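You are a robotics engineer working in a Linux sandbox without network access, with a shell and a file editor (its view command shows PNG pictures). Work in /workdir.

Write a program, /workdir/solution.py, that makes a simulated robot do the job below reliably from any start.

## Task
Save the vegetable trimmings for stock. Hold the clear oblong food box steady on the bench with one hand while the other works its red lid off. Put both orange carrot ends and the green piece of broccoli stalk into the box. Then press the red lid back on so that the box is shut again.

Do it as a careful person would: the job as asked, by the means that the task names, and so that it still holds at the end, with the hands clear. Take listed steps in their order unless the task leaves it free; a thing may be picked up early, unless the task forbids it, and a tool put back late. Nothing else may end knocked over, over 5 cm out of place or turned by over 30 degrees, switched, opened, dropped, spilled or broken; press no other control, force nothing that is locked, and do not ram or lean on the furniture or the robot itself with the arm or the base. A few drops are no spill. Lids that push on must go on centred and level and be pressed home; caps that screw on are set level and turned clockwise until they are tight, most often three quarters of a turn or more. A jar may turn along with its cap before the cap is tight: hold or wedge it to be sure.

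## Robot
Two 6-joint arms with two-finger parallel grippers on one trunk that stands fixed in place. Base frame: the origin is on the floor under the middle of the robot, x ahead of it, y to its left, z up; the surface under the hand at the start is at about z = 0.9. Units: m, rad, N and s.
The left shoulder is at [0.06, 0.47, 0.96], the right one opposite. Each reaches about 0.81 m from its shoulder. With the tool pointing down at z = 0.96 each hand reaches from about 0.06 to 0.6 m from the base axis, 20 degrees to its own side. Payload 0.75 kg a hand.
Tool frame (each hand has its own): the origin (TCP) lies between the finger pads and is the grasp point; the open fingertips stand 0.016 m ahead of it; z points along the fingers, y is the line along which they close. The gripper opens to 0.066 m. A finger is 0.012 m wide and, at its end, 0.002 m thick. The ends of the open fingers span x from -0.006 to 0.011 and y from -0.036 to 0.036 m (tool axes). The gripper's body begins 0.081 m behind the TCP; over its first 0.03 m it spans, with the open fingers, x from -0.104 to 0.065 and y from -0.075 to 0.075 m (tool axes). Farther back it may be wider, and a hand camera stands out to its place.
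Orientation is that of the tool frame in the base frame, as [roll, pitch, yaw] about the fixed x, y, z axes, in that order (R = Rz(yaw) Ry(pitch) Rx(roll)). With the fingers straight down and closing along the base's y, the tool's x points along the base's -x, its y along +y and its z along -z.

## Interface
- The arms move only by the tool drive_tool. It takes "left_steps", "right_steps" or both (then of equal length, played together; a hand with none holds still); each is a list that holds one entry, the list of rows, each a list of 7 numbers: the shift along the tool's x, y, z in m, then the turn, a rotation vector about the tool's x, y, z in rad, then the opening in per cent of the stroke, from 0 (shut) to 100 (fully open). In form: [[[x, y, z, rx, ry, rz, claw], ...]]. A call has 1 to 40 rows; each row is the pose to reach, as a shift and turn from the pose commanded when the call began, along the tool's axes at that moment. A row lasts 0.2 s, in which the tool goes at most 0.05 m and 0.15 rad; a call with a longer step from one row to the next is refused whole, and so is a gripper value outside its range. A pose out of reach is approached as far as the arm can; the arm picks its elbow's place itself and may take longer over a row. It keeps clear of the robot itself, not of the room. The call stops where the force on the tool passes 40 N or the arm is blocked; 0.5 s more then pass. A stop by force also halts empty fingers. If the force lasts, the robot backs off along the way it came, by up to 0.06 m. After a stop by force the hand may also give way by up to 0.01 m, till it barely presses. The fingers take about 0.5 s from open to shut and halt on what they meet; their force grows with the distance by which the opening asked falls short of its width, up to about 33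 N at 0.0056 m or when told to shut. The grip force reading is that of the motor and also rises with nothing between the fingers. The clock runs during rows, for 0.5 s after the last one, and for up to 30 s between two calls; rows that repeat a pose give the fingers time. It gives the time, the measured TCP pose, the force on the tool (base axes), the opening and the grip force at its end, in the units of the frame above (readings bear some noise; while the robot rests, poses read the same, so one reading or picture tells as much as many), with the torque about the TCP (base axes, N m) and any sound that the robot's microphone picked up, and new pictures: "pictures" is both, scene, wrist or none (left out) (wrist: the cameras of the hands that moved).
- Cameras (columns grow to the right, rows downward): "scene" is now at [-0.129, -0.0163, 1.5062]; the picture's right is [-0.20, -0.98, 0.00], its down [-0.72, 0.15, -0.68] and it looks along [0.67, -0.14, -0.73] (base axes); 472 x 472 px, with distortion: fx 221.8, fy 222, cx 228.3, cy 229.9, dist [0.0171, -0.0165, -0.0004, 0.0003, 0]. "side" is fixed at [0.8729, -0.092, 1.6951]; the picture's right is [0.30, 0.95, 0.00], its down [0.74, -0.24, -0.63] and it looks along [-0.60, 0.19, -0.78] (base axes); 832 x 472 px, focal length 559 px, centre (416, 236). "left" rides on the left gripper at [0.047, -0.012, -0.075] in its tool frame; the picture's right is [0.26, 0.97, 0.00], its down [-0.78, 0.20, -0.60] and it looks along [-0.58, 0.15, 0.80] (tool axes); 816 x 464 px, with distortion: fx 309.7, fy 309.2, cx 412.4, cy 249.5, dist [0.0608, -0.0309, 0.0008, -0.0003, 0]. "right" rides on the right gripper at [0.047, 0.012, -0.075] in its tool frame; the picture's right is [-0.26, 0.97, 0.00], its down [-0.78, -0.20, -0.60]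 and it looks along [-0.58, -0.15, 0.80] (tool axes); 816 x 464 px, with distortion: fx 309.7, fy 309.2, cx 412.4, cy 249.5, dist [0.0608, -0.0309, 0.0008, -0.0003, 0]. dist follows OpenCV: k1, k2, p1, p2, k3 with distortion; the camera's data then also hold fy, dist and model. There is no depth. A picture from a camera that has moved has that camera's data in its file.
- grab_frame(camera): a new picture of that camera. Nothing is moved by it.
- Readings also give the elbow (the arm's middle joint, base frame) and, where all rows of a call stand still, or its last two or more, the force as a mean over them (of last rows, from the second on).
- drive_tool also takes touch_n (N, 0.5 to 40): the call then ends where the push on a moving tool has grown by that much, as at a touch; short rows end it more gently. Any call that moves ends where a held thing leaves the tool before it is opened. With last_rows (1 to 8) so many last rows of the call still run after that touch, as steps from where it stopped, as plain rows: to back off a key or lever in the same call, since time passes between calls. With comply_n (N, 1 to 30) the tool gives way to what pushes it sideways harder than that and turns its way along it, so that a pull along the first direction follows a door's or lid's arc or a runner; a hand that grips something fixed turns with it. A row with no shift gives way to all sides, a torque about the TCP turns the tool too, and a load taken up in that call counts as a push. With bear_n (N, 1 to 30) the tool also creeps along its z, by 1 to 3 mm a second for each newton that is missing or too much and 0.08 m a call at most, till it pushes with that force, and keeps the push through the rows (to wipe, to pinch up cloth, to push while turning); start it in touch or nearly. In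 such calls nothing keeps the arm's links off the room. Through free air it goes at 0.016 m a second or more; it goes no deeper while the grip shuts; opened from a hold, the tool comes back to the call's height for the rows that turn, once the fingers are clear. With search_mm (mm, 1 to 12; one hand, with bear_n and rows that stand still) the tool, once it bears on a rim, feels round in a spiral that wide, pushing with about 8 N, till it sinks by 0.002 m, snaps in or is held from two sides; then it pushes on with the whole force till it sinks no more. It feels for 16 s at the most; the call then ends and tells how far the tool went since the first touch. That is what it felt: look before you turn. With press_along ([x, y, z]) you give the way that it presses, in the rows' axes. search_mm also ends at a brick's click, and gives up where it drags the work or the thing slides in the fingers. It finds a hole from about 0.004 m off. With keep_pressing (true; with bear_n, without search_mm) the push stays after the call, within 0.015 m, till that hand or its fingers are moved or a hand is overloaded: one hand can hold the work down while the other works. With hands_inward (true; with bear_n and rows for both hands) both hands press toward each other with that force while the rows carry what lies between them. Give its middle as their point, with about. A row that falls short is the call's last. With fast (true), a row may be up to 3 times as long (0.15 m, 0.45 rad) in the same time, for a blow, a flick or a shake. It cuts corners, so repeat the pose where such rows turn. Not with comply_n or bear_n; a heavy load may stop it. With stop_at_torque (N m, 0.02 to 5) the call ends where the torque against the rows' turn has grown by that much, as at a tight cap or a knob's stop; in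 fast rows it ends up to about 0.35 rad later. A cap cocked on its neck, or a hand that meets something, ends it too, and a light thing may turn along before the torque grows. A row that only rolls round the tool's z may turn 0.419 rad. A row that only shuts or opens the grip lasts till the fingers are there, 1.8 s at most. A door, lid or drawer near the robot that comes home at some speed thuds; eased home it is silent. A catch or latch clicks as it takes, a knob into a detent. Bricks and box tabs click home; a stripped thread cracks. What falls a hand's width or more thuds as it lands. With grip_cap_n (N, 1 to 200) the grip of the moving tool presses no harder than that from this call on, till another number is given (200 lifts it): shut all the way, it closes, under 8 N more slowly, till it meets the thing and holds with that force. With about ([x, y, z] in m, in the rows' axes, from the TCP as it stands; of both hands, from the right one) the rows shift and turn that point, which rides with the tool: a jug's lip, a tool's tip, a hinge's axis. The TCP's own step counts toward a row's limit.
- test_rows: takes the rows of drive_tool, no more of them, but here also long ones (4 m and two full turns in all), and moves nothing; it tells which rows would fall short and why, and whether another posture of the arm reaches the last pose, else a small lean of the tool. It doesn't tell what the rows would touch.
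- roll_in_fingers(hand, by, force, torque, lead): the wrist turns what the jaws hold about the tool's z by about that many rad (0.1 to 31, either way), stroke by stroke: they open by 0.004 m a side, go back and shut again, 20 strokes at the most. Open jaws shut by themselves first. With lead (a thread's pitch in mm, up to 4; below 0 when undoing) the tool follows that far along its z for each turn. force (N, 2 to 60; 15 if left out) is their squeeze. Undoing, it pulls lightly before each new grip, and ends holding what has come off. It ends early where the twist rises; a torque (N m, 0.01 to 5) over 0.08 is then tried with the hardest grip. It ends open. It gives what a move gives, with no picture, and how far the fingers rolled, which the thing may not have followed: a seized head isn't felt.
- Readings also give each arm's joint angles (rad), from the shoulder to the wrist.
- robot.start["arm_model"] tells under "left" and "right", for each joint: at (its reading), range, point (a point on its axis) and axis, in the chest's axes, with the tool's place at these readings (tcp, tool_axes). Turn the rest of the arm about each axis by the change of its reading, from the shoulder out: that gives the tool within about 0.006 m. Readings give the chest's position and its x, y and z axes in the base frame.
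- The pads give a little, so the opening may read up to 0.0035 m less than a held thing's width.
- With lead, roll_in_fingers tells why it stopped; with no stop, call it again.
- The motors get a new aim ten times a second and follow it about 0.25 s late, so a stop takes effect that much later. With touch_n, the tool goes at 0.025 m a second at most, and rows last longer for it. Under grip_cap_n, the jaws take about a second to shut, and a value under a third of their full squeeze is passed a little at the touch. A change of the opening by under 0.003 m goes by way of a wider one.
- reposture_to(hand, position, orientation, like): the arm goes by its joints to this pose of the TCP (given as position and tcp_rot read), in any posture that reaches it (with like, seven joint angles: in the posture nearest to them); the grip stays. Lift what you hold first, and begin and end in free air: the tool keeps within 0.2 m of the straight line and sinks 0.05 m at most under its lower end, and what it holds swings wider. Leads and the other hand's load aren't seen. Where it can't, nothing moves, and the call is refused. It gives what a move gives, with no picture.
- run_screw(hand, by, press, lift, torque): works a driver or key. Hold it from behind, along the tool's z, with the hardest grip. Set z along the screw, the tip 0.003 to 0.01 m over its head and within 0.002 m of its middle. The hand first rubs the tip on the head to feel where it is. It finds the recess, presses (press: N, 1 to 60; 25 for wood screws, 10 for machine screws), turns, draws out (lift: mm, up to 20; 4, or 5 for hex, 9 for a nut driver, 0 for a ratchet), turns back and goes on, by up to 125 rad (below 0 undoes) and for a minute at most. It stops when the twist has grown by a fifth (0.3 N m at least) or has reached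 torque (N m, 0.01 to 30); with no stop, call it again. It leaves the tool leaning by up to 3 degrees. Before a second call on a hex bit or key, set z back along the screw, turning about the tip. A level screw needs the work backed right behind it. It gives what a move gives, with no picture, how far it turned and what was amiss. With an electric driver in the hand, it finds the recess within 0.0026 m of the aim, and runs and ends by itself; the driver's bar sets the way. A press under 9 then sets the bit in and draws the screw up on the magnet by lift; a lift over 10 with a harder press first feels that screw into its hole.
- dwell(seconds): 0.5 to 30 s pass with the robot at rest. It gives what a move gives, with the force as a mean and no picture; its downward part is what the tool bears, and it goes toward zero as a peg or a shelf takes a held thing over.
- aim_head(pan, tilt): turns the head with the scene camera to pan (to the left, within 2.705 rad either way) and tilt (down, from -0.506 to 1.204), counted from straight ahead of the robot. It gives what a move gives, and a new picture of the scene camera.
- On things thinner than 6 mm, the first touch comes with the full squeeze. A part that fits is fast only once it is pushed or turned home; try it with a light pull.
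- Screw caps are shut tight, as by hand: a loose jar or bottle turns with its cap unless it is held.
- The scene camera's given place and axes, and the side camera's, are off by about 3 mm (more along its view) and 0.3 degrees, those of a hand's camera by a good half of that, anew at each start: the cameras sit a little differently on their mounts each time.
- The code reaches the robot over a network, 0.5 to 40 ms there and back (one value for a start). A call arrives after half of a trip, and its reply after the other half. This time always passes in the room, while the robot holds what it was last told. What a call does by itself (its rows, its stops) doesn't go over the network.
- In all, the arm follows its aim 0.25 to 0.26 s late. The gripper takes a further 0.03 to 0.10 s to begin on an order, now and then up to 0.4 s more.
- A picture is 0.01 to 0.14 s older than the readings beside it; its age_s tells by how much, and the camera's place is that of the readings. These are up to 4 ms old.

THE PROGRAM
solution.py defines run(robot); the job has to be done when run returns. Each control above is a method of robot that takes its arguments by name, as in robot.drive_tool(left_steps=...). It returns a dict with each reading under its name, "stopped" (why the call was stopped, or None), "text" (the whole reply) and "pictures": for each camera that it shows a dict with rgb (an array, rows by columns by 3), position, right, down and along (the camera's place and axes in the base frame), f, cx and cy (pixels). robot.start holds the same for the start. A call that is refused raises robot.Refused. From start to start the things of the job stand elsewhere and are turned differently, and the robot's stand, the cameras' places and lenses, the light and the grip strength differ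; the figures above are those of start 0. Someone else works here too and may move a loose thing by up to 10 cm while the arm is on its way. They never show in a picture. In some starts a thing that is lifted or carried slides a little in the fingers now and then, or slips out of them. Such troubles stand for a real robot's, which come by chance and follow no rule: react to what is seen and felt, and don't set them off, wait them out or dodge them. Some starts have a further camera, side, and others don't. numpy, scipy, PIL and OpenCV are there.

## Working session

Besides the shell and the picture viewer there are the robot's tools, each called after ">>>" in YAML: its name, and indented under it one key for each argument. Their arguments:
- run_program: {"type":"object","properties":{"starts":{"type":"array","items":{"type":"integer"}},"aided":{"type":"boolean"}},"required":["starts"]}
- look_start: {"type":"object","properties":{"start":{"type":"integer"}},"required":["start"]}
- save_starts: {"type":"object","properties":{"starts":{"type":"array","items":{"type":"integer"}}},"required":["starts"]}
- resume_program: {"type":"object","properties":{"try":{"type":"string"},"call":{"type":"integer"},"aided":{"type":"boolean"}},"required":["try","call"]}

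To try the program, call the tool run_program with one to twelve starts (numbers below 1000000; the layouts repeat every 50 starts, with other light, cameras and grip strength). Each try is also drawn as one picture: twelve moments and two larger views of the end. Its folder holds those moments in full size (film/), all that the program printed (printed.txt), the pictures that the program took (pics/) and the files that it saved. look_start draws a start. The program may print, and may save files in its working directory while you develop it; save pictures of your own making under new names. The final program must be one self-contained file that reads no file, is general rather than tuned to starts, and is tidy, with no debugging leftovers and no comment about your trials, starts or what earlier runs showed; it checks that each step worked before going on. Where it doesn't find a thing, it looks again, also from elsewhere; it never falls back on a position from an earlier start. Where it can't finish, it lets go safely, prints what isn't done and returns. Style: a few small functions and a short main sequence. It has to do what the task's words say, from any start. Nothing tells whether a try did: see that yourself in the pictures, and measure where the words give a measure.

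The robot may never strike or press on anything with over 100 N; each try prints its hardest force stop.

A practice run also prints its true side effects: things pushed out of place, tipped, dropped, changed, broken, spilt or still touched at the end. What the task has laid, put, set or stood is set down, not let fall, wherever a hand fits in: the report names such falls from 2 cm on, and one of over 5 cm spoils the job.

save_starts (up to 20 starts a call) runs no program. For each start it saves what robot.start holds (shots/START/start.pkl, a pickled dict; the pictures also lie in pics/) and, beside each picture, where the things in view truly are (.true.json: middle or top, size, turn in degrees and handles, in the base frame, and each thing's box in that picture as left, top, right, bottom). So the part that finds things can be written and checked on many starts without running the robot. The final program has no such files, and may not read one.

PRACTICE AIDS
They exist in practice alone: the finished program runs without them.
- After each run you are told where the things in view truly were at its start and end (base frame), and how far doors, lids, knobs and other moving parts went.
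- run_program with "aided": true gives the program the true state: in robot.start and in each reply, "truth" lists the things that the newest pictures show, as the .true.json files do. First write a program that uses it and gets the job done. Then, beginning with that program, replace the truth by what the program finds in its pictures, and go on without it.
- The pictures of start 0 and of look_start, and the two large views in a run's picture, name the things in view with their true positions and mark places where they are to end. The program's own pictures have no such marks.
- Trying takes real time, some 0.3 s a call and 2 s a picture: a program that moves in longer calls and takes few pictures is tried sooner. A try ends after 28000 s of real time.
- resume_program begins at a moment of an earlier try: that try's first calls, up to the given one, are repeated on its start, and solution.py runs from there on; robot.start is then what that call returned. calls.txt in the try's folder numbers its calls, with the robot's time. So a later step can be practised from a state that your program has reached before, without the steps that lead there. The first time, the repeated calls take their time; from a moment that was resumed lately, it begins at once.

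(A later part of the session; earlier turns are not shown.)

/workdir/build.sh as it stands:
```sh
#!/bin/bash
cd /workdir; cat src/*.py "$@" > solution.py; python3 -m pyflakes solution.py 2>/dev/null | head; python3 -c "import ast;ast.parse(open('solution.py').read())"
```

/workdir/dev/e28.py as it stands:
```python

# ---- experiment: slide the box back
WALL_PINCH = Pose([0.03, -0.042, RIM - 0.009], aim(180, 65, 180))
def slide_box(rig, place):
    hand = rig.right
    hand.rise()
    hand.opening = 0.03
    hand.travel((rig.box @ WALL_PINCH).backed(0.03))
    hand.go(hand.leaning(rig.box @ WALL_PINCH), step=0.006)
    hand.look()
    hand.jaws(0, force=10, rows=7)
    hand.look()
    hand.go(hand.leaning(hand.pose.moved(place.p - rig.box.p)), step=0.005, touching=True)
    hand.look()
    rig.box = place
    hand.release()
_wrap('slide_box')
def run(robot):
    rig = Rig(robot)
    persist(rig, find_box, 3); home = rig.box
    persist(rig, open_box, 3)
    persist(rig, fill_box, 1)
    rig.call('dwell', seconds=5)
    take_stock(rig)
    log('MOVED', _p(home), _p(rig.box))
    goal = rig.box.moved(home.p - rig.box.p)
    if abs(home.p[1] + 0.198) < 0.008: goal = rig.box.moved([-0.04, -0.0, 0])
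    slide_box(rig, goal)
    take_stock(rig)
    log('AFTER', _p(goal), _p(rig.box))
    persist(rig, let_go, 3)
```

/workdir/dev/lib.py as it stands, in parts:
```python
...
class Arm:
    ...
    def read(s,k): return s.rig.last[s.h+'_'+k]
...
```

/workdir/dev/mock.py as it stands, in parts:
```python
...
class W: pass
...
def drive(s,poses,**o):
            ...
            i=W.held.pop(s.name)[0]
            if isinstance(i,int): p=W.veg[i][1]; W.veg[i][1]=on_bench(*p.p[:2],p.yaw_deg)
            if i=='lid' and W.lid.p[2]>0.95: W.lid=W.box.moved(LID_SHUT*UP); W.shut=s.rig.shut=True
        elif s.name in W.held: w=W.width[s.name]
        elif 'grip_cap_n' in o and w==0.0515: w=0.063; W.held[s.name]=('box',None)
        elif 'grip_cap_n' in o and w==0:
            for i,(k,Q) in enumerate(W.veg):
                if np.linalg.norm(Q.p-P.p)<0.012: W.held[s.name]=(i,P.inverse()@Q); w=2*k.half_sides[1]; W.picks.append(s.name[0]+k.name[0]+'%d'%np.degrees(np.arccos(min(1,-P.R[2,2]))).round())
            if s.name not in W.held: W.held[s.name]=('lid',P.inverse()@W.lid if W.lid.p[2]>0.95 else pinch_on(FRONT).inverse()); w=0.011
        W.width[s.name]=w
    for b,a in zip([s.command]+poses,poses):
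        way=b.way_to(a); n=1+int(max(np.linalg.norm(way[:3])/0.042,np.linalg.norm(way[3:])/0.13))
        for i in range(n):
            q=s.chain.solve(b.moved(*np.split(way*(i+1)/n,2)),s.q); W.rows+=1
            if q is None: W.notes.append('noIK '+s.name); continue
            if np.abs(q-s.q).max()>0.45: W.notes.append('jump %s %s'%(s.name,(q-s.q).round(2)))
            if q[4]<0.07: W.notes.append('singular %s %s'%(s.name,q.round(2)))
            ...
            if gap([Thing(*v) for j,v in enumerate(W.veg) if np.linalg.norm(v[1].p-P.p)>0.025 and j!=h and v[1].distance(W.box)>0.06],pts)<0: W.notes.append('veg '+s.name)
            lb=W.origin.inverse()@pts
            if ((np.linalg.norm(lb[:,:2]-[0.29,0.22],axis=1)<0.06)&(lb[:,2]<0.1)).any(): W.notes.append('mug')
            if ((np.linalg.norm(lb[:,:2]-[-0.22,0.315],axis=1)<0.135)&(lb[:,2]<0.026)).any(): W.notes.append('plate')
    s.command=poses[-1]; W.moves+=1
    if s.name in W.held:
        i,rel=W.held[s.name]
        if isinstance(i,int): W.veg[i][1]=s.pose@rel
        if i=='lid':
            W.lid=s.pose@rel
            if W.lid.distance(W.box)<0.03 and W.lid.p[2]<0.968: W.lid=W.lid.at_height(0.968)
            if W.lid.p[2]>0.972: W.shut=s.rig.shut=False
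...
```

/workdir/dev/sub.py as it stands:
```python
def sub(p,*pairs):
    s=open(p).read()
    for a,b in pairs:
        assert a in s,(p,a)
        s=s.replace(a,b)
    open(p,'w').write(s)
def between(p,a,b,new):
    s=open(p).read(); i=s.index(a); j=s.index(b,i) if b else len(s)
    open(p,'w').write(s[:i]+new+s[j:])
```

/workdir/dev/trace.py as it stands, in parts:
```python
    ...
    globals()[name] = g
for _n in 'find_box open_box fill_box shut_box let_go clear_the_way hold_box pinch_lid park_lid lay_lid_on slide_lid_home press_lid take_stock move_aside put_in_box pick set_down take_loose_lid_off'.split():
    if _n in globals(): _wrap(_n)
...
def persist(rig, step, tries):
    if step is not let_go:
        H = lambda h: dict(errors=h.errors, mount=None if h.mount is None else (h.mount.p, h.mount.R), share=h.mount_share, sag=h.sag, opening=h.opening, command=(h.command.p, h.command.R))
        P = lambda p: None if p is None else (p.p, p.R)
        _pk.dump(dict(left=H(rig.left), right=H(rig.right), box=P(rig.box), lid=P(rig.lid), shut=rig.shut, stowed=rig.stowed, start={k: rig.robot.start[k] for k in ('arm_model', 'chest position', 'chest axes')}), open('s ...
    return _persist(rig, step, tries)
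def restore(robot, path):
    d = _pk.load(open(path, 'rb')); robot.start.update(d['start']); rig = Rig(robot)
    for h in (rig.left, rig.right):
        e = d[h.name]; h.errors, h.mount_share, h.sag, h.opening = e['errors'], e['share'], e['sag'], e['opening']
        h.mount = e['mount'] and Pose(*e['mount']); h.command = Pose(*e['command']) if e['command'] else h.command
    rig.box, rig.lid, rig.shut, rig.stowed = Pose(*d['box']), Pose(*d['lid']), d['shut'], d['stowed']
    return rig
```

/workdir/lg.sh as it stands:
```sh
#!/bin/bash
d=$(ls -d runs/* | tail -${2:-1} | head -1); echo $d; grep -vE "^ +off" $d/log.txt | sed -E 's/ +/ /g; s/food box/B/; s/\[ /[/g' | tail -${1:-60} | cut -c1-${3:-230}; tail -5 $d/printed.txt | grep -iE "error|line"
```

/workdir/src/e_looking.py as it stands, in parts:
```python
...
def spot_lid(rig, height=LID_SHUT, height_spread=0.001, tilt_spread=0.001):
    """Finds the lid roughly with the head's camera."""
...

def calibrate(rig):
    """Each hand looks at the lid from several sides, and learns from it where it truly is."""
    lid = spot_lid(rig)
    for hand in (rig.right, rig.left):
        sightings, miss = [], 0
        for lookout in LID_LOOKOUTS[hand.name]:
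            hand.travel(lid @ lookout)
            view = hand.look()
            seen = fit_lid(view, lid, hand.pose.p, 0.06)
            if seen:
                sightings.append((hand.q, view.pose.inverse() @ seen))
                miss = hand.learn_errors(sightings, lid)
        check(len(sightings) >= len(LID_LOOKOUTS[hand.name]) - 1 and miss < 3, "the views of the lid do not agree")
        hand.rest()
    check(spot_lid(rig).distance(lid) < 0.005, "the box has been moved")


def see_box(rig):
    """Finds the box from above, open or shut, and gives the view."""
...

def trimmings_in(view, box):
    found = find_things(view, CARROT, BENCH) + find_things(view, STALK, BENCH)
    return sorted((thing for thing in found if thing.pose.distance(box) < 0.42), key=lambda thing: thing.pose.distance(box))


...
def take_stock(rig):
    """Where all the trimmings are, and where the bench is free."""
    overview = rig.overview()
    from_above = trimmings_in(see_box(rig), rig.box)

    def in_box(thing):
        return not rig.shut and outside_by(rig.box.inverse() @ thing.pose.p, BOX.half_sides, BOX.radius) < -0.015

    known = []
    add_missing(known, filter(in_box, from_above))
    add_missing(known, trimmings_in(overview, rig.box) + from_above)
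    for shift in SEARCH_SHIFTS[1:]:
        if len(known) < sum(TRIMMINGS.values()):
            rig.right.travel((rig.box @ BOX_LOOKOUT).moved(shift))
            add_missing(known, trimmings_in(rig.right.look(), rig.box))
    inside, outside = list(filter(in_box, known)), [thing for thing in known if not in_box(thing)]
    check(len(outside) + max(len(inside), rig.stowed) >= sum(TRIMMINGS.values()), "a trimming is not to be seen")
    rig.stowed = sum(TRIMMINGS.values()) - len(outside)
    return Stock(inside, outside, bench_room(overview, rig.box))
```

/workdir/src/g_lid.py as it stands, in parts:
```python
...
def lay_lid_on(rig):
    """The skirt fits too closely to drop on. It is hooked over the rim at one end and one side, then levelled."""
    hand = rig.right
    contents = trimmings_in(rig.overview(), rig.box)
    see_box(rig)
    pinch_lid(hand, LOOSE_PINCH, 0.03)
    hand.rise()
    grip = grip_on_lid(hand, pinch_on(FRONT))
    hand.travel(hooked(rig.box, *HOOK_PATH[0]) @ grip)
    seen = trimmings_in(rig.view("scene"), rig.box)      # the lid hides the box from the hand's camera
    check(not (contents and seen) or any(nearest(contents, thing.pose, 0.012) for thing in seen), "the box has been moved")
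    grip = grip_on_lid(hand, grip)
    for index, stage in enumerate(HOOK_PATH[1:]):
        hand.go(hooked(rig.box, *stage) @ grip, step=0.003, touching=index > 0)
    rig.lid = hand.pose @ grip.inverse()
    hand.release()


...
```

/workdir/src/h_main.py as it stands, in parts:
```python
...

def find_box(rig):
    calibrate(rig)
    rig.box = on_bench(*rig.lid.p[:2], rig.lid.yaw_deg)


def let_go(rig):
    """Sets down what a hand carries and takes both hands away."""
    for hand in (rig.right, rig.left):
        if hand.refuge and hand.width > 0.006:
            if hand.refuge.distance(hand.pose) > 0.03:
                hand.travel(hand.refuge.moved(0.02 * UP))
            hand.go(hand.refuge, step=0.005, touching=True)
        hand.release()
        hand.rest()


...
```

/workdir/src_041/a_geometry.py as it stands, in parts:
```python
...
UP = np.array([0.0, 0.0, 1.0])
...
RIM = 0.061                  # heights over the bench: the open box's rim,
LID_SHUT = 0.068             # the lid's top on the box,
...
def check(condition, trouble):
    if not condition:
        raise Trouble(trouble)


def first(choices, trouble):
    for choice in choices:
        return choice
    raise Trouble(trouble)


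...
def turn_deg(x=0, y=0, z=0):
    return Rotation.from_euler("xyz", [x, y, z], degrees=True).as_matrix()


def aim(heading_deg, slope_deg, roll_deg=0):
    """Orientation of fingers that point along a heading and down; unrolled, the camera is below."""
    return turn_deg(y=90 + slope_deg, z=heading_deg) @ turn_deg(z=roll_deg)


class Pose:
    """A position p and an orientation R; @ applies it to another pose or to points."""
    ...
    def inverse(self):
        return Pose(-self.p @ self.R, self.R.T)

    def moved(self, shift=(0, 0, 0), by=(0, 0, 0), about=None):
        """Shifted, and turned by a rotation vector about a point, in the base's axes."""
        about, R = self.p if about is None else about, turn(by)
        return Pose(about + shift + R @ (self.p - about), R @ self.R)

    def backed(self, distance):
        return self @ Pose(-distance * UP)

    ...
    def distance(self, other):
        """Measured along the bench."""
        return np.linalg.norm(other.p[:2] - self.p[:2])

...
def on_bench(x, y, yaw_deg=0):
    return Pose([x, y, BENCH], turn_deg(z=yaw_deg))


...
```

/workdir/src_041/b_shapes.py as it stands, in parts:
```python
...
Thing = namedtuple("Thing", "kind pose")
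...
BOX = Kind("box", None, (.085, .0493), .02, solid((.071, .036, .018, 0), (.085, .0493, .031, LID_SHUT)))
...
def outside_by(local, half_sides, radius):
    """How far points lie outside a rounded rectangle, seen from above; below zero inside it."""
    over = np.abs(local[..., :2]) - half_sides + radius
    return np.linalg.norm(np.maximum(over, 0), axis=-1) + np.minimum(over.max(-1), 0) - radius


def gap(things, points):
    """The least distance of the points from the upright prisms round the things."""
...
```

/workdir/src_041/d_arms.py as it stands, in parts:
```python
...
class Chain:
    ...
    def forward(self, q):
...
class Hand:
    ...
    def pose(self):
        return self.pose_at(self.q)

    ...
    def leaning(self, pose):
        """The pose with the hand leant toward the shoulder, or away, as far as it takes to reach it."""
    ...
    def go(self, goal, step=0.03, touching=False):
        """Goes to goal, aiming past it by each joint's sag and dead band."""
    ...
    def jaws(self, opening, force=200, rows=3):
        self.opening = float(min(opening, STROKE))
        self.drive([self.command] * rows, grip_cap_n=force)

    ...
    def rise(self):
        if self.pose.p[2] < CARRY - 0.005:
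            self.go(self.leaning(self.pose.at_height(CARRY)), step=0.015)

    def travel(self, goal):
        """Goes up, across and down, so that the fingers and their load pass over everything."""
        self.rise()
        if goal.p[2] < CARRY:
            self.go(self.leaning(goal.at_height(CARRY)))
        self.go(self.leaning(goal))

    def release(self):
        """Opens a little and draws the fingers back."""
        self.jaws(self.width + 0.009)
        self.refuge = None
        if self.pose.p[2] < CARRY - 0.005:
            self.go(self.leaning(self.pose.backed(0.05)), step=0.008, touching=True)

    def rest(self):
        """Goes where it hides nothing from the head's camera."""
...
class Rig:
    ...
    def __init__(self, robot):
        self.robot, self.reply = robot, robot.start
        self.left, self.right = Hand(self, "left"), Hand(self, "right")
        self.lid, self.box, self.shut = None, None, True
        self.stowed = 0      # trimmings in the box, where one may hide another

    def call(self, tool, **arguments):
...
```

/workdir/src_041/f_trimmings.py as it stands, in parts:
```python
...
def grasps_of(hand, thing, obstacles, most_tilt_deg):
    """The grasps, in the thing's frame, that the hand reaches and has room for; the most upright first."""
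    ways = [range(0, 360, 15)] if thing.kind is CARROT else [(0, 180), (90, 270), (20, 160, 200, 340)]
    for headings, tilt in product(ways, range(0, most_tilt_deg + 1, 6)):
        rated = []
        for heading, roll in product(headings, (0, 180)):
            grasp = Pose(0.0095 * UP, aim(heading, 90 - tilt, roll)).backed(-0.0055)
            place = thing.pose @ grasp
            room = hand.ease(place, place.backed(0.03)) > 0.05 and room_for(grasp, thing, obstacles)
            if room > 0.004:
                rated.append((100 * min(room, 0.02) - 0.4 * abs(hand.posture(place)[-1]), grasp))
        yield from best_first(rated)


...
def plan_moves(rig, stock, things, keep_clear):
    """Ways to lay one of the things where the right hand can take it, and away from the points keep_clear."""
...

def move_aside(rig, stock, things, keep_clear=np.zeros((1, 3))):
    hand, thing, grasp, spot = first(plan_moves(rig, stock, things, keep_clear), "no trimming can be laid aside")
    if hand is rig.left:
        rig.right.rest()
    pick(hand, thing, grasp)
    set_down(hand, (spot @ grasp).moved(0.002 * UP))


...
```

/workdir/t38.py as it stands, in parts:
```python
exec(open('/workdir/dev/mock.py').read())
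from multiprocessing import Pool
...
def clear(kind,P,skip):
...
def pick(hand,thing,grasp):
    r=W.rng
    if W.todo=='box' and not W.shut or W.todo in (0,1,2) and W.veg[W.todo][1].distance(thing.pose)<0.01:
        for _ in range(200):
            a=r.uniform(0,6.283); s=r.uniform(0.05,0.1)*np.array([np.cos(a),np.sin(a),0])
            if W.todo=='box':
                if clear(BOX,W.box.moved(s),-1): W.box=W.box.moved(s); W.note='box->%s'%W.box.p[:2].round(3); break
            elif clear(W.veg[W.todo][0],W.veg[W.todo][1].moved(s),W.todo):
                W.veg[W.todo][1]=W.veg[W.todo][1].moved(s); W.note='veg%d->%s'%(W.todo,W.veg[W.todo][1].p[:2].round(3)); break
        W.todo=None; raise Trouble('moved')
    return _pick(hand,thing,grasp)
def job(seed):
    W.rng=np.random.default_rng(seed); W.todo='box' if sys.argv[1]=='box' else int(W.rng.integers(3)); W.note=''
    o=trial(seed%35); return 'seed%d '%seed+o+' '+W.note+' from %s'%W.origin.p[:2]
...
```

```bash
cd /workdir; for s in 230 72 69; do echo == $s; grep -E "TRUE" runs/046_start$s/log.txt | sed -E 's/ \|.*//' | grep foo | awk '{k=$3" "$4" "$5" "$6" "$7" "$8; if(k!=p)print; p=k}' | cut -c1-80 | tail -12;  awk '/MOVED/{p=1} p' runs/046_start$s/log.txt | grep -E "MOVED|AFTER|go right|jaws|\*\*" | cut -c1-150; done; grep -B12 -A25 "held thing" runs/046_start69/log.txt | head -60 | cut -c1-200
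```

```text
== 230
     [2] TRUE foo [ 310 -186  930] y-90 t0
       [39] TRUE foo [ 309 -189  930] y-89 t0
       [43] TRUE foo [ 309 -190  930] y-89 t0
       [55] TRUE foo [ 311 -190  931] y-89 t0
       [68] TRUE foo [ 311 -191  930] y-89 t0
       [128] TRUE foo [ 311 -189  930] y-89 t0
     [141] TRUE foo [ 309 -189  930] y-91 t0
     [143] TRUE foo [ 269 -188  931] y-90 t1
     [148] TRUE foo [ 269 -188  930] y-90 t0
MOVED [ 311.3 -190.6  900. ] y-89.3 t0.0 [ 310.  -193.2  900. ] y-88.1 t0.0
  [138] go right [ 269. -225.  952.] off [ 0.2 -0.5 -1.4] [-0.   0.1 -0.2] q [2.21 0.41 0.97 1.96] w 0.0301
  [140] jaws right 0 {'force': 10, 'rows': 7} -> 0.0077 15.0
  [142] go right [ 228. -224.  948.] off [1.5 0.5 0.7] [-0.  -0.1  0.2] q [2.3  0.38 0.93 2.06] w 0.0074
  [144] jaws right 0.0164 {} -> 0.0166 0.1
  [145] go right [ 231. -245.  994.] off [ 0.7  0.2 -0.8] [-0.  -0.1  0. ] q [2.22 0.35 1.12 2.08] w 0.0166
AFTER [ 270.  -193.2  900. ] y-88.1 t0.0 [ 268.7 -193.6  900. ] y-89.8 t0.0
  [151] jaws right 0.0749 {} -> 0.0659 0.1
  [153] jaws left 0.0749 {} -> 0.0659 0.0
== 72
     [2] TRUE foo [ 310 -181  930] y-90 t0
       [57] TRUE foo [ 311 -184  930] y-90 t0
       [74] TRUE foo [ 313 -186  931] y-89 t0
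       [87] TRUE foo [ 313 -186  930] y-89 t0
       [147] TRUE foo [ 313 -184  930] y-89 t0
     [160] TRUE foo [ 310 -184  930] y-89 t0
     [162] TRUE foo [ 309 -181  930] y-89 t0
MOVED [ 313.7 -183.3  900. ] y-90.7 t0.0 [ 314.6 -186.2  900. ] y-89.2 t0.0
  [157] go right [ 273. -217.  952.] off [ 0.3  1.6 -0.4] [-0.1  0.3  0.1] q [2.18 0.45 0.99 1.96] w 0.03
  [159] jaws right 0 {'force': 10, 'rows': 7} -> 0.0073 18.6
  [161] go right [ 271. -211.  951.] off [ 0.2 -0.1  0.5] [-0.  -0.1 -0.1] q [2.18 0.44 0.98 1.97] w 0.0073
  [163] jaws right 0.0163 {} -> 0.0163 0.0
  [164] go right [ 272. -232.  996.] off [-1.1 -0.7 -2.1] [-0.1  0.  -0.1] q [2.11 0.41 1.15 1.98] w 0.0163
AFTER [ 313.7 -183.3  900. ] y-89.2 t0.0 [ 311.  -182.7  900. ] y-89.3 t0.0
  [170] jaws right 0.0745 {} -> 0.0655 0.1
  [172] jaws left 0.075 {} -> 0.066 0.0
== 69
     [2] TRUE foo [ 310 -196  930] y-90 t0
       [39] TRUE foo [ 313 -199  930] y-91 t0
       [43] TRUE foo [ 314 -199  930] y-91 t0
       [55] TRUE foo [ 315 -201  930] y-91 t0
       [73] TRUE foo [ 284 -251  930] y-90 t0
       [133] TRUE foo [ 281 -251  930] y-91 t0
     [146] TRUE foo [ 278 -251  930] y-92 t0
     [148] TRUE foo [ 239 -251  931] y-91 t1
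     [153] TRUE foo [ 239 -251  930] y-91 t0
MOVED [ 311.  -195.4  900. ] y-89.5 t0.0 [ 280.8 -249.6  900. ] y-90.3 t0.0
  [143] go right [ 239. -279.  952.] off [-1.2  0.8  0.1] [ 0.   0.1 -0.4] q [2.4  0.47 1.03 1.94] w 0.0299
  [145] jaws right 0 {'force': 10, 'rows': 7} -> 0.0075 22.1
  [147] go right [ 197. -278.  950.] off [ 1.7 -0.3  1.1] [ 0.  -0.6  0.2] q [2.48 0.43 1.02 2.08] w 0.007
  [149] jaws right 0.016 {} -> 0.0161 0.0
  [150] go right [ 198. -299.  996.] off [ 0.7 -0.7  0.6] [ 0.1 -0.4  0.3] q [2.38 0.41 1.24 2.05] w 0.0161
AFTER [ 240.8 -249.6  900. ] y-90.3 t0.0 [ 239.6 -250.9  900. ] y-90.6 t0.0
  [156] jaws right 0.075 {} -> 0.066 0.1
  [158] jaws left 0.075 {} -> 0.066 0.1
  > park_lid right, [ 327.2 -435.5  927. ] y-89.7 t0.0, [-39.3 -43.5  -4.7] y-180.0 t25.0
    [52] go right [ 273. -157.  978.] off [0.  0.1 1.1] [-0.  -0.1 -0.1] q [2.   0.37 0.99 2.3 ] w 0.0108
    [53] go right [ 273. -157.  994.] off [0.6 1.2 1.3] [ 0.2  0.1 -0.1] q [1.96 0.36 1.04 2.32] w 0.0108
    [54] go right [ 274. -156. 1015.] off [0.2 0.9 1.1] [ 0.2 -0.1 -0.2] q [1.9  0.35 1.1  2.35] w 0.0108
       [55] TRUE foo [ 315 -201  930] y-91 t0 | car [ 477 -189  908] y64 t0 | bro [288  75 909] y68 t0 | car [420  27 908] y-162 t0 | lid [ 315 -197 1007] y-92 t0
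    [55] look right
    = fit_lid [ 316.4 -197.3 1017.3] y-91.4 t1.0 
    = grip_on_lid [-41.5 -43.4  -2.3] y-179.9 t24.1 
       [58] TRUE foo [ 315 -201  930] y-91 t0 | car [ 477 -189  908] y64 t0 | bro [288  75 909] y68 t0 | car [420  27 908] y-162 t0 | lid [ 326 -432  938] y-90 t1
    [58] look right
    = fit_lid [ 328.2 -432.6  947.4] y-89.7 t1.0 
    = grip_on_lid [-41.4 -43.3  -1.2] y179.8 t24.0 
       [59] ** stopped in row 6 (right hand): the held thing left the tool; the commanded pose is now the measured one []
    !! TROUBLE a move was stopped in row 6 (right hand): the held thing left the tool; the commanded pose is now the measured one
> let_go 
  [60] jaws right 0.009 {} -> 0.0079 0.3
  [61] go right [ 284. -414.  972.] off [ 0.5 -1.8  3.3] [-0.5 -0.3  0.2] q [2.26 0.43 1.37 1.36] w 0.0079
  [64] jaws left 0.073 {} -> 0.066 0.0
  [65] go left [ 292. -103.  936.] off [ 0.5 -1.9 12.6] [-1.3 -0.4 -0.2] q [ 1.59  0.08  0.19 -0.1 ] w 0.066
  [66] go left [ 292. -105. 1005.] off [-2.  -1.  12.2] [-1.2 -0.2 -0.5] q [ 1.5   0.06  0.35 -0.07] w 0.066
> open_box 
  > take_loose_lid_off 
       [68] TRUE foo [ 315 -201  930] y-91 t0 | car [ 477 -189  908] y64 t0 | bro [288  75 909] y68 t0 | car [420  27 908] y-162 t0 | lid [ 333 -436  918] y-92 t0
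    = spot_lid [ 328.7 -429.5  935.7] y-89.4 t2.4 
    [70] look right
    = fit_lid [ 335.8 -435.1  927.2] y-91.4 t1.3 
> fill_box 
  > take_stock 
       [73] TRUE foo [ 284 -251  930] y-90 t0 | car [ 477 -189  908] y64 t0 | bro [288  75 909] y68 t0 | car [420  27 908] y-162 t0 | lid [ 333 -436  918] y-92 t0
    [73] look right
    = fit_box [ 284.3 -249.9  899.7] y-89.8 t0.3 
    [75] look right
    = fit_box [ 283.4 -249.8  899.5] y-89.7 t0.3 
    = trimmings_in car [ 483.4 -185.9  900. ] y0.0 t0.0 
    = trimmings_in car [ 480.7 -187.5  900.1] y0.0 t0.0, car [420.2  28.2 900. ] y-0.0 t0.0, bro [288.2  75.8 899.9] y-111.6 t0.0 
  = take_stock in[] out[car [ 480.7 -187.5  900.1] y0.0 t0.0, car [420.2  28.2 900. ] y-0.0 t0.0, bro [288.2  75.8 899.9] y-111.6 t0.0] 
  > put_in_box , in[] out[car [ 480.7 -187.5  900.1] y0.0 t0.0, car [420.2  28.2 900. ] y-0.0 t0.0, bro [288.2  75.8 899.9] y-111.6 t0.0], car [ 480.7 -187.5  900.1] y0.0 t0.0, [-0. -0.  4.] y-150.0 t
    > pick right, car [ 480.7 -187.5  900.1] y0.0 t0.0, [-0. -0.  4.] y-150.0 t0.0
      [78] look right
```

```bash
cd /workdir; ls runs/046_start69/*.pkl; grep -n -B6 MOVED runs/046_start69/log.txt | cut -c1-120; sed -n '136,143p' runs/046_start69/calls.txt | cut -c1-140
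cat > dev/e29.py <<'EOF'

exec(open('/workdir/dev/e28.py').read().split('def run(')[0])
def run(robot):
    rig = restore(robot, sorted(__import__('glob').glob('/workdir/runs/046_start69/state_fill_box*'))[0])
    rig.box = on_bench(0.281, -0.25, -90); rig.stowed = 3
    take_stock(rig)
    slide_box(rig, rig.box.moved(eval(open('/workdir/dev/cfg.txt').read())))
    take_stock(rig)
    persist(rig, let_go, 3)
EOF
echo "[0.03,0.055,0]" > dev/cfg.txt; ./build.sh dev/trace.py dev/e29.py
```

```text
runs/046_start69/moves.pkl
runs/046_start69/state_fill_box_70.pkl
runs/046_start69/state_find_box_0.pkl
runs/046_start69/state_open_box_21.pkl
runs/046_start69/views.pkl
185-> take_stock 
186-  [140] look right
187-  = fit_box [ 280.8 -249.6  899. ] y-90.3 t0.2 
188-  = trimmings_in bro [ 274.4 -247.9  898.4] y-6.0 t0.0, car [ 280.2 -212.9  900. ] y0.0 t0.0, car [ 273.3 -286.1  90
189-  = trimmings_in car [ 284.9 -216.1  899.9] y0.0 t0.0, car [ 277.9 -287.3  899.9] y-0.0 t0.0 
190-= take_stock in[bro [ 274.4 -247.9  898.4] y-6.0 t0.0, car [ 280.2 -212.9  900. ] y0.0 t0.0, car [ 273.3 -286.1  900
191:MOVED [ 311.  -195.4  900. ] y-89.5 t0.0 [ 280.8 -249.6  900. ] y-90.3 t0.0
136 214.1 s dwell
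137 216.4 s drive_tool
138 216.5 s grab_frame
139 218.8 s drive_tool
140 218.9 s grab_frame
141 224.0 s drive_tool
142 224.8 s drive_tool
143 226.5 s drive_tool
```

>>> resume_program:
  try: "046_start69"
  call: 140
  aided: true

```text
start 69: the program ran to its end; ended at 277 s after 39 calls; force stops 0; side effects: food box was pushed out of place; picture: runs/047_start69/film.png
truly, at the start (base frame, m): food box middle [0.31, -0.196, 0.93], turned -90.0 degrees; carrot end middle [0.477, -0.189, 0.908], turned 64.0 degrees; broccoli stalk middle [0.288, 0.075, 0.909], turned 68.0 degrees; carrot end middle [0.42, 0.027, 0.908], turned -162.0 degrees; lid middle [0.31, -0.196, 0.959], turned -90.0 degrees; worn scouring pad middle [0.55, 0.45, 0.905]; sponge middle [0.535, 0.244, 0.916]; coffee mug middle [0.53, -0.486, 0.947], turned 110.0 degrees
truly, at the end (base frame, m): food box middle [0.318, -0.298, 0.93], turned -110.0 degrees; carrot end middle [0.341, -0.286, 0.912], turned 5.0 degrees; broccoli stalk middle [0.313, -0.302, 0.913], turned -29.0 degrees; carrot end middle [0.313, -0.348, 0.912], turned 119.0 degrees; lid middle [0.339, -0.46, 0.918], turned -91.0 degrees; worn scouring pad middle [0.55, 0.45, 0.905]; sponge middle [0.535, 0.244, 0.916]
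truly, parts that move: dial turns from 0 (shut) to 355 (open) degrees: 0 at the start, 0 to 0 on the way, 0 at the end; top drawer slides from 0 (shut) to 420 (open) mm: 0 at the start, 0 to 0 on the way, 0 at the end; left cupboard door turns from 0 (shut) to 95 (open) degrees: 0 at the start, 0 to 0 on the way, 0 at the end; middle drawer slides from 0 (shut) to 420 (open) mm: 0 at the start, 0 to 0 on the way, 0 at the end
```

```bash
cd /workdir; cut -c1-190 runs/047_start69/log.txt | head -50
```

```text
> take_stock 
  [1] go right [ 280. -470. 1140.] off [-56.4 186.8 -33.8] [-0.1 -1.1 -0.3] q [1.71 0.   1.77 0.91] w 0.066
     [2] TRUE foo [ 281 -251  930] y-91 t0 | car [ 277 -215  912] y30 t0 | bro [ 271 -248  913] y-7 t0 | car [ 270 -285  912] y138 t0 | lid [ 333 -436  918] y-92 t0
  [3] go right [ 263. -250. 1015.] off [ 18.8 -47.1   6.6] [-0.4  0.4 -0.5] q [ 1.92 -0.    1.47  0.74] w 0.066
  [4] look right
  = fit_box [ 281.4 -251.3  898.8] y-90.4 t0.2 
  = trimmings_in bro [ 273.9 -246.3  897.5] y-6.3 t0.0, car [ 272.8 -284.8  900.5] y0.0 t0.0, car [ 279.6 -211.4  900. ] y0.0 t0.0 
  = trimmings_in car [ 284.9 -216.1  899.9] y0.0 t0.0, car [ 278.2 -287.6  899.9] y-0.0 t0.0 
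= take_stock in[bro [ 273.9 -246.3  897.5] y-6.3 t0.0, car [ 272.8 -284.8  900.5] y0.0 t0.0, car [ 279.6 -211.4  900. ] y0.0 t0.0] out[] 
> slide_box , [ 311.4 -196.3  900. ] y-90.4 t0.0
  [5] go right [ 239. -294. 1005.] off [13.3 31.6  3.4] [ -4.9 -17.8  -1.5] q [2.29 0.05 0.96 2.37] w 0.0299
  [6] go right [ 239. -294.  979.] off [14.5 19.3 48.1] [ 16.  -26.4  -0. ] q [2.51 0.66 0.79 1.66] w 0.0299
  [7] go right [ 239. -281.  952.] off [-10.1  -9.2  27.7] [23.6  8.  -2.3] q [2.5  0.92 1.3  1.44] w 0.0299
  [8] look right
  [9] jaws right 0 {'force': 10, 'rows': 7} -> 0.0 0.0
  [10] look right
  [11] go right [ 259. -235.  980.] off [ 39.6 -14.9 -25. ] [-2.3 -1.7  1.3] q [2.31 0.97 1.11 1.41] w 0.0
  [12] look right
  [13] jaws right 0.009 {} -> 0.0079 0.0
  [14] go right [ 304. -286.  989.] off [-12.3 -47.1 -23.1] [-0.9  1.2 -0.4] q [2.32 0.83 1.35 1.3 ] w 0.0079
> take_stock 
  [15] go right [ 291. -333. 1005.] off [-42.5   1.3 -13. ] [0.5 4.5 7.2] q [2.31 0.78 1.54 1.35] w 0.0079
     [16] **  ['right hand out of reach, approached as far as the arm can: row 14 (row 14: joint 5 at its end (1 is at the shoulder); short by 0.009 m and 0.052 rad)']
  [16] go right [ 280. -470. 1140.] off [-74.   36.6   4. ] [ -0.8  18.5 -26.1] q [1.69 0.13 2.19 0.67] w 0.066
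     [17] TRUE foo [ 318 -298  930] y-110 t0 | car [ 341 -286  912] y5 t0 | bro [ 313 -302  913] y-29 t0 | car [ 313 -348  912] y119 t0 | lid [ 339 -460  918] y-91 t0
  [18] go right [ 293. -196. 1015.] off [212.8 -61.9 -27.6] [-18.9  -2.4   8.7] q [ 0.96 -0.31  1.7   0.46] w 0.066
  [19] look right
  = fit_box  
  [21] go right [ 243. -226. 1065.] off [ 32.2 102.7 -32.6] [ 4.3 -8.8 -0.4] q [ 1.55 -0.11  1.39  1.16] w 0.066
  [22] look right
  = fit_box  
  [23] go right [ 353. -146. 1045.] off [-30.5 -14.6  30.1] [ 6.7 -0.7  1.5] q [1.36 0.06 1.58 0.88] w 0.066
  [24] look right
  = fit_box [ 319.7 -297.3  897.7] y-109.8 t0.2 
  [25] go right [ 303. -291. 1015.] off [-65.9  56.2 -22.9] [ 1.8  3.3 -0.5] q [1.96 0.05 1.39 1.3 ] w 0.066
  [26] look right
  = fit_box [ 317.5 -297.8  897.8] y-110.5 t0.3 
  = trimmings_in car [ 347.5 -288.3  900.2] y-0.0 t0.0, car [ 319.9 -353.6  899.3] y-0.0 t0.0 
  = trimmings_in car [ 348.1 -288.7  900. ] y0.0 t0.0, car [ 320.8 -351.3  900. ] y-0.0 t0.0 
  [28] go right [ 251. -322. 1065.] off [-75.2  36.2 -10.6] [ 0.1  1.9 -1.2] q [1.98 0.01 1.64 1.44] w 0.066
  [29] look right
  = trimmings_in car [ 348.5 -285.2  900. ] y0.0 t0.0, car [ 320.6 -349.8  900. ] y0.0 t0.0 
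  [30] go right [ 361. -242. 1045.] off [ -75.1 -182.3   16. ] [-1.   3.6 -0.1] q [ 1.9  -0.    1.67  0.63] w 0.066
  [31] look right
  = trimmings_in car [ 345.6 -282.3  900. ] y-0.0 t0.0, car [ 317.2 -346.5  900. ] y-0.0 t0.0 
  [32] go right [ 271. -162. 1065.] off [190.7   6.  -21.9] [-2.1 -1.9 -0.4] q [ 0.67 -0.06  1.85  1.09] w 0.066
  [33] look right
  = trimmings_in car [ 340.3 -291.1  900. ] y-0.0 t0.0, car [ 312.6 -354.2  900. ] y0.0 t0.0 
  [34] go right [ 361. -372. 1045.] off [-105.9   89.6  -69.6] [ 0.1 -2.   0.1] q [ 2.1  -0.04  1.29  1.23] w 0.066
  [35] look right
```

```bash
cd /workdir; sed -i 's/    rig.box = on_bench(0.281/    for h in (rig.left, rig.right): h.command = h.chain.forward(h.q + h.sag)[0]\n    rig.box = on_bench(0.281/' dev/e29.py; ./build.sh dev/trace.py dev/e29.py; for s in 201 207 211; do grep -A2 "jaws left 0.07" runs/045_start$s/log.txt | head -3 | cut -c1-150; done
```

```text
  [62] jaws left 0.073 {} -> 0.0658 0.0
  [63] go left [ 330. -111.  936.] off [ 0.6 -1.1  2.7] [-0.5 -0.1  0. ] q [ 1.06  1.04  1.05 -1.47] w 0.0661
> fill_box 
  [80] jaws left 0.072 {} -> 0.0659 0.0
  [81] go left [330. -77. 938.] off [-1.9  2.7  5.7] [-0.6 -0.2 -0.4] q [ 1.61  0.53  0.2  -0.57] w 0.0659
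> fill_box 
  [61] jaws left 0.0713 {} -> 0.0661 0.0
  [62] go left [ 340. -127.  937.] off [-1.  -0.4  8.3] [-0.9 -0.2  0.1] q [ 1.44  0.21  0.18 -0.26] w 0.0661
> fill_box 
```

>>> resume_program:
  try: "046_start69"
  call: 140
  aided: true

```text
start 69: the program ran to its end; ended at 255 s after 22 calls; force stops 0; side effects: none; picture: runs/048_start69/film.png
truly, at the start (base frame, m): food box middle [0.31, -0.196, 0.93], turned -90.0 degrees; carrot end middle [0.477, -0.189, 0.908], turned 64.0 degrees; broccoli stalk middle [0.288, 0.075, 0.909], turned 68.0 degrees; carrot end middle [0.42, 0.027, 0.908], turned -162.0 degrees; lid middle [0.31, -0.196, 0.959], turned -90.0 degrees; worn scouring pad middle [0.55, 0.45, 0.905]; sponge middle [0.535, 0.244, 0.916]; coffee mug middle [0.53, -0.486, 0.947], turned 110.0 degrees
truly, at the end (base frame, m): food box middle [0.308, -0.196, 0.93], turned -91.0 degrees; carrot end middle [0.304, -0.16, 0.912], turned 29.0 degrees; broccoli stalk middle [0.298, -0.193, 0.913], turned -7.0 degrees; carrot end middle [0.297, -0.23, 0.912], turned 138.0 degrees; lid middle [0.333, -0.436, 0.918], turned -92.0 degrees; coffee mug middle [0.53, -0.486, 0.947], turned 110.0 degrees; worn scouring pad middle [0.55, 0.45, 0.905]; sponge middle [0.535, 0.244, 0.916]; saucepan lid middle [0.682, -0.506, 1.015], turned 115.0 degrees; saucepan middle [0.647, -0.431, 0.949], turned 115.0 degrees
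truly, parts that move: dial turns from 0 (shut) to 355 (open) degrees: 0 at the start, 0 to 0 on the way, 0 at the end
```

```bash
cd /workdir; rm -rf src_045; cp -r src src_045
python3 - <<'EOF'
import sys; sys.path.insert(0,'/workdir/dev')
from sub import *
sub('/workdir/src/d_arms.py',
 ("self.lid, self.box, self.shut = None, None, True\n","self.lid, self.box, self.shut = None, None, True\n        self.home = None     # where the box stood at first\n"))
sub('/workdir/src/e_looking.py',
 ("""    lid = spot_lid(rig)
    for hand in""","""    lid = spot_lid(rig)
    rig.box = on_bench(*lid.p[:2], lid.yaw_deg)
    rig.home = rig.home or rig.box
    for hand in"""),
 ("def calibrate(rig):","def find_box(rig):"),
 ("def trimmings_in(view, box):",'''def slide_box(rig, place):
    """Takes the box by its front rim and slides it along the bench; gives a new view of it."""
    hand = rig.right
    pinch = Pose([0.03, -0.043, RIM + (0.002 if rig.shut else -0.009)], aim(180, 65, 180))
    hand.rise()
    hand.opening = 0.03
    hand.travel((rig.box @ pinch).backed(0.03))
    hand.go(hand.leaning(rig.box @ pinch), step=0.005, touching=True)
    hand.jaws(0, force=10, rows=7)
    check(0.002 < hand.width < 0.015, "the fingers have missed the box's rim")
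    hand.go(place @ rig.box.inverse() @ hand.pose, step=0.005, touching=True)
    rig.box = place
    hand.release()
    view = see_box(rig)
    check(rig.box.distance(place) < 0.012, "the box has not followed")
    return view


def see_box_at_home(rig):
    """Finds the box, and slides it back if it has strayed."""
    rig.left.rest()
    view = see_box(rig)
    return slide_box(rig, rig.home) if rig.box.distance(rig.home) > 0.036 else view


def trimmings_in(view, box):'''),
 ("""    overview = rig.overview()
    from_above = trimmings_in(see_box(rig), rig.box)
""","""    from_above = trimmings_in(see_box_at_home(rig), rig.box)
    overview = rig.overview()
"""))
between('/workdir/src/h_main.py','def find_box','def let_go','')
sub('/workdir/src/g_lid.py',
 ("""    contents = trimmings_in(rig.overview(), rig.box)
    see_box(rig)
""","""    see_box_at_home(rig)
    contents = trimmings_in(rig.overview(), rig.box)
"""))
sub('/workdir/src/f_trimmings.py',
 ("""def move_aside(rig, stock, things, keep_clear=np.zeros((1, 3))):
    hand, thing, grasp, spot = first(plan_moves(rig, stock, things, keep_clear), "no trimming can be laid aside")
""",'''def draw_box_from(rig, things):
    """Makes room round trimmings that lie too close to the box, without taking it far from its place."""
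    points = np.vstack([thing.pose @ thing.kind.points for thing in things])
    places = [rig.home @ Pose(turn_deg(z=heading) @ [0.028, 0, 0]) for heading in range(0, 360, 30)]
    place = max(places, key=lambda place: gap([Thing(BOX, place)], points))
    check(place.distance(rig.box) > 0.012, "a trimming lies where no hand can get at it")
    slide_box(rig, place)


def move_aside(rig, stock, things, keep_clear=np.zeros((1, 3))):
    plan = next(plan_moves(rig, stock, things, keep_clear), None)
    if not plan:
        return draw_box_from(rig, things)
    hand, thing, grasp, spot = plan
'''))
EOF
grep -n "calibrate\|def drive" -A1 dev/mock.py | head; cat dev/o2.py | head -20
```

```text
27:def calibrate(rig):
28-    lid=spot_lid(rig)
--
35:def drive(s,poses,**o):
36-    if 'grip_cap_n' in o or s.opening>W.width[s.name]+1e-6 or s.name not in W.held and s.opening>0.0516 or s.name not in W.held and s.opening!=0.0515:
import json,sys,glob,os,pickle,time
exec(''.join(open('/workdir/src/'+f).read() for f in sorted(os.listdir('/workdir/src')) if f.endswith('.py')))
np.set_printoptions(precision=4, suppress=True, linewidth=170)
def load(f):
    pic=json.load(open(f.replace('.png','.json'))); pic['rgb']=cv2.imread(f)[...,::-1].copy(); return pic
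def grid(ims,cols,f):
    H=max(i.shape[0] for i in ims); W=max(i.shape[1] for i in ims)
    ims=[cv2.copyMakeBorder(i,0,H-i.shape[0],0,W-i.shape[1],0) for i in ims]
    while len(ims)%cols: ims.append(np.zeros_like(ims[0]))
    cv2.imwrite(f,np.vstack([np.hstack(ims[i:i+cols]) for i in range(0,len(ims),cols)]))
def TRUE(s):
    out={}
    for f in glob.glob(f'/workdir/shots/{s}/pics/*.true.json'):
        for t in json.load(open(f))['things']: out[(t['name'],tuple(t.get('centre',t.get('top',[0,0,0]))))]=t
    return list(out.values())
def bgr(view): return np.clip(view.rgb[...,::-1],0,255).astype(np.uint8).copy()
def dots(im,view,pts,col=(0,255,0),s=1):
    for a in view.project(pts):
        if np.abs(a).max()<5000: cv2.circle(im,tuple(int(round(x)) for x in (a+.5)*s-.5),1 if s>1 else 0,col,-1)
    return im
```

```bash
cd /workdir; python3 - <<'EOF'
import sys; sys.path.insert(0,'/workdir/dev')
from sub import *
sub('/workdir/dev/mock.py',
 ("def calibrate(rig):\n    lid=spot_lid(rig)\n","def find_box(rig):\n    lid=spot_lid(rig); rig.box=on_bench(*lid.p[:2],lid.yaw_deg); rig.home=rig.home or rig.box\n"),
 ("            if s.name not in W.held: W.held[s.name]=('lid'","            if s.name not in W.held and np.linalg.norm((W.box.inverse()@P.p)[:2]-[0.03,-0.043])<0.003: W.held[s.name]=('slide',P.inverse()@W.box); w=0.007; W.picks.append('SLIDE')\n            if s.name not in W.held: W.held[s.name]=('lid'"),
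 ("        if i=='lid':\n","""        if i=='slide':
            new=s.pose@rel; d=new@W.box.inverse()
            for v in W.veg:
                if outside_by(W.box.inverse()@v[1].p,(.07,.035),.018)<0: v[1]=d@v[1]
            for v in W.veg:
                if 0<outside_by(new.inverse()@v[1].p,(.07,.035),.018)<0.011: W.notes.append('boxhitsveg')
            W.box=on_bench(*new.p[:2],new.yaw_deg)
            if W.shut: W.lid=W.box.moved(LID_SHUT*UP)
        if i=='lid':
"""))
sub('/workdir/t38.py',("if W.todo=='box' and not W.shut or","if W.todo=='box' and not W.shut or W.todo=='shut' or"),
 ("            if W.todo=='box':\n                if clear(BOX,W.box.moved(s),-1): W.box=W.box.moved(s);","            if W.todo in('box','shut'):\n                if clear(BOX,W.box.moved(s),-1): W.box=W.box.moved(s); W.lid=W.lid.moved(s*W.shut);"),
 ("W.todo='box' if sys.argv[1]=='box' else","W.todo=sys.argv[1] if sys.argv[1]!='veg' else"))
sub('/workdir/dev/trace.py',("move_aside put_in_box","move_aside slide_box put_in_box"),("stowed=rig.stowed,","stowed=rig.stowed, home=P(rig.home),"),
 ("h.command = Pose(*e['command']) if e['command'] else h.command","h.command = h.chain.forward(h.q + h.sag)[0]"),
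 ("    return rig","    rig.home = Pose(*d.get('home', d['box']))\n    return rig"))
EOF
./build.sh dev/trace.py; OMP_NUM_THREADS=1 timeout 560 python3 t38.py shut 0 105 > v/box_sweep.txt; wc -l v/box_sweep.txt; grep -vE " OK .*rows=[0-9]*  \['(fill|open)_box: moved'\]" v/box_sweep.txt | cut -c1-260; grep -c SLIDE v/box_sweep.txt
```

```text
105 v/box_sweep.txt
105
```

```bash
cd /workdir; OMP_NUM_THREADS=1 timeout 3000 python3 t38.py veg 0 280 > v/veg_sweep.txt 2>&1 ; wc -l v/veg_sweep.txt; grep -vE " OK .*rows=[0-9]*  \['(fill|open)_box: moved'\]" v/veg_sweep.txt | cut -c1-260; grep -c SLIDE v/veg_sweep.txt
```

```text
Still running in the background as job /tmp/bash_jobs.1000/15f65d8ae5d9 (pid 10127).
```

```bash
cat /tmp/bash_jobs.1000/15f65d8ae5d9/stdout; cd /workdir; grep SLIDE v/veg_sweep.txt | cut -c1-200
```

```text
280 v/veg_sweep.txt
seed8 8 OK picks=rc6 rc36 rb48 rb36 in c-36 c36 b0 rows=961 ['plate'] ['fill_box: moved'] 3s veg2->[ 0.558 -0.039] from [ 0.36 -0.15]
seed79 9 OK picks=rc6 rc6 rc30 rb30 in c36 c-36 b0 rows=994 ['plate'] ['open_box: moved'] 6s veg0->[0.466 0.019] from [ 0.31  -0.191]
seed82 12 OK picks=SLIDE lb48 rc18 rb30 lc12 rc30 in c-36 c0 b36 rows=1259 ['bench left 0.8'] ['open_box: moved'] 24s veg2->[ 0.451 -0.042] from [ 0.46  -0.143]
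seed257 12 OK picks=SLIDE lb48 rc18 rb36 lc12 rc30 in c-36 c0 b36 rows=1266 ['bench left 0.8'] ['open_box: moved'] 26s veg2->[ 0.504 -0.031] from [ 0.46  -0.143]
3
seed82 12 OK picks=SLIDE lb48 rc18 rb30 lc12 rc30 in c-36 c0 b36 rows=1259 ['bench left 0.8'] ['open_box: moved'] 24s veg2->[ 0.451 -0.042] from [ 0.46  -0.143]
seed210 0 OK picks=rc24 rb24 SLIDE rc0 in c0 c-36 b36 rows=948  ['fill_box: moved'] 9s veg0->[ 0.417 -0.183] from [ 0.36  -0.142]
seed257 12 OK picks=SLIDE lb48 rc18 rb36 lc12 rc30 in c-36 c0 b36 rows=1266 ['bench left 0.8'] ['open_box: moved'] 26s veg2->[ 0.504 -0.031] from [ 0.46  -0.143]
```

```bash
cd /workdir; python3 - <<'EOF'
import sys; sys.path.insert(0,'/workdir/dev')
from sub import *
sub('/workdir/src/f_trimmings.py',
 ("        for heading, roll in product(headings, (0, 180)):\n","        for heading, roll in product(headings, (0, 180) if tilt <= 36 else (0,)):     # rolled, a camera hangs low\n"))
EOF
cat > dev/e30.py <<'EOF'

# ---- experiment: the box is taken to be astray, shut and open
_open, _fill = open_box, fill_box
def open_box(rig):
    if not hasattr(rig, 'true_home'):
        rig.true_home = rig.home
        rig.home = rig.home.moved([0.035, -0.03, 0] if rig.home.p[0] < 0.34 else [-0.045, -0.02, 0], by=[0, 0, 0.1])
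    return _open(rig)
def fill_box(rig):
    rig.home = rig.true_home
    return _fill(rig)
EOF
./build.sh dev/trace.py dev/e30.py; OMP_NUM_THREADS=1 python3 t38.py veg - 82 257 8 | cut -c1-200
```

```text
seed82 12 OK picks=SLIDE lb48 rc18 rb30 lc12 rc30 in c-36 c0 b36 rows=1236  ['open_box: moved'] 25s veg2->[ 0.451 -0.042] from [ 0.46  -0.143]
seed257 12 OK picks=SLIDE lb36 rc18 rb36 lc12 rc30 in c-36 c0 b36 rows=1286  ['open_box: moved'] 25s veg2->[ 0.504 -0.031] from [ 0.46  -0.143]
seed8 8 OK picks=rc6 rc36 rb48 rb36 in c-36 c36 b0 rows=961 ['plate'] ['fill_box: moved'] 3s veg2->[ 0.558 -0.039] from [ 0.36 -0.15]
```

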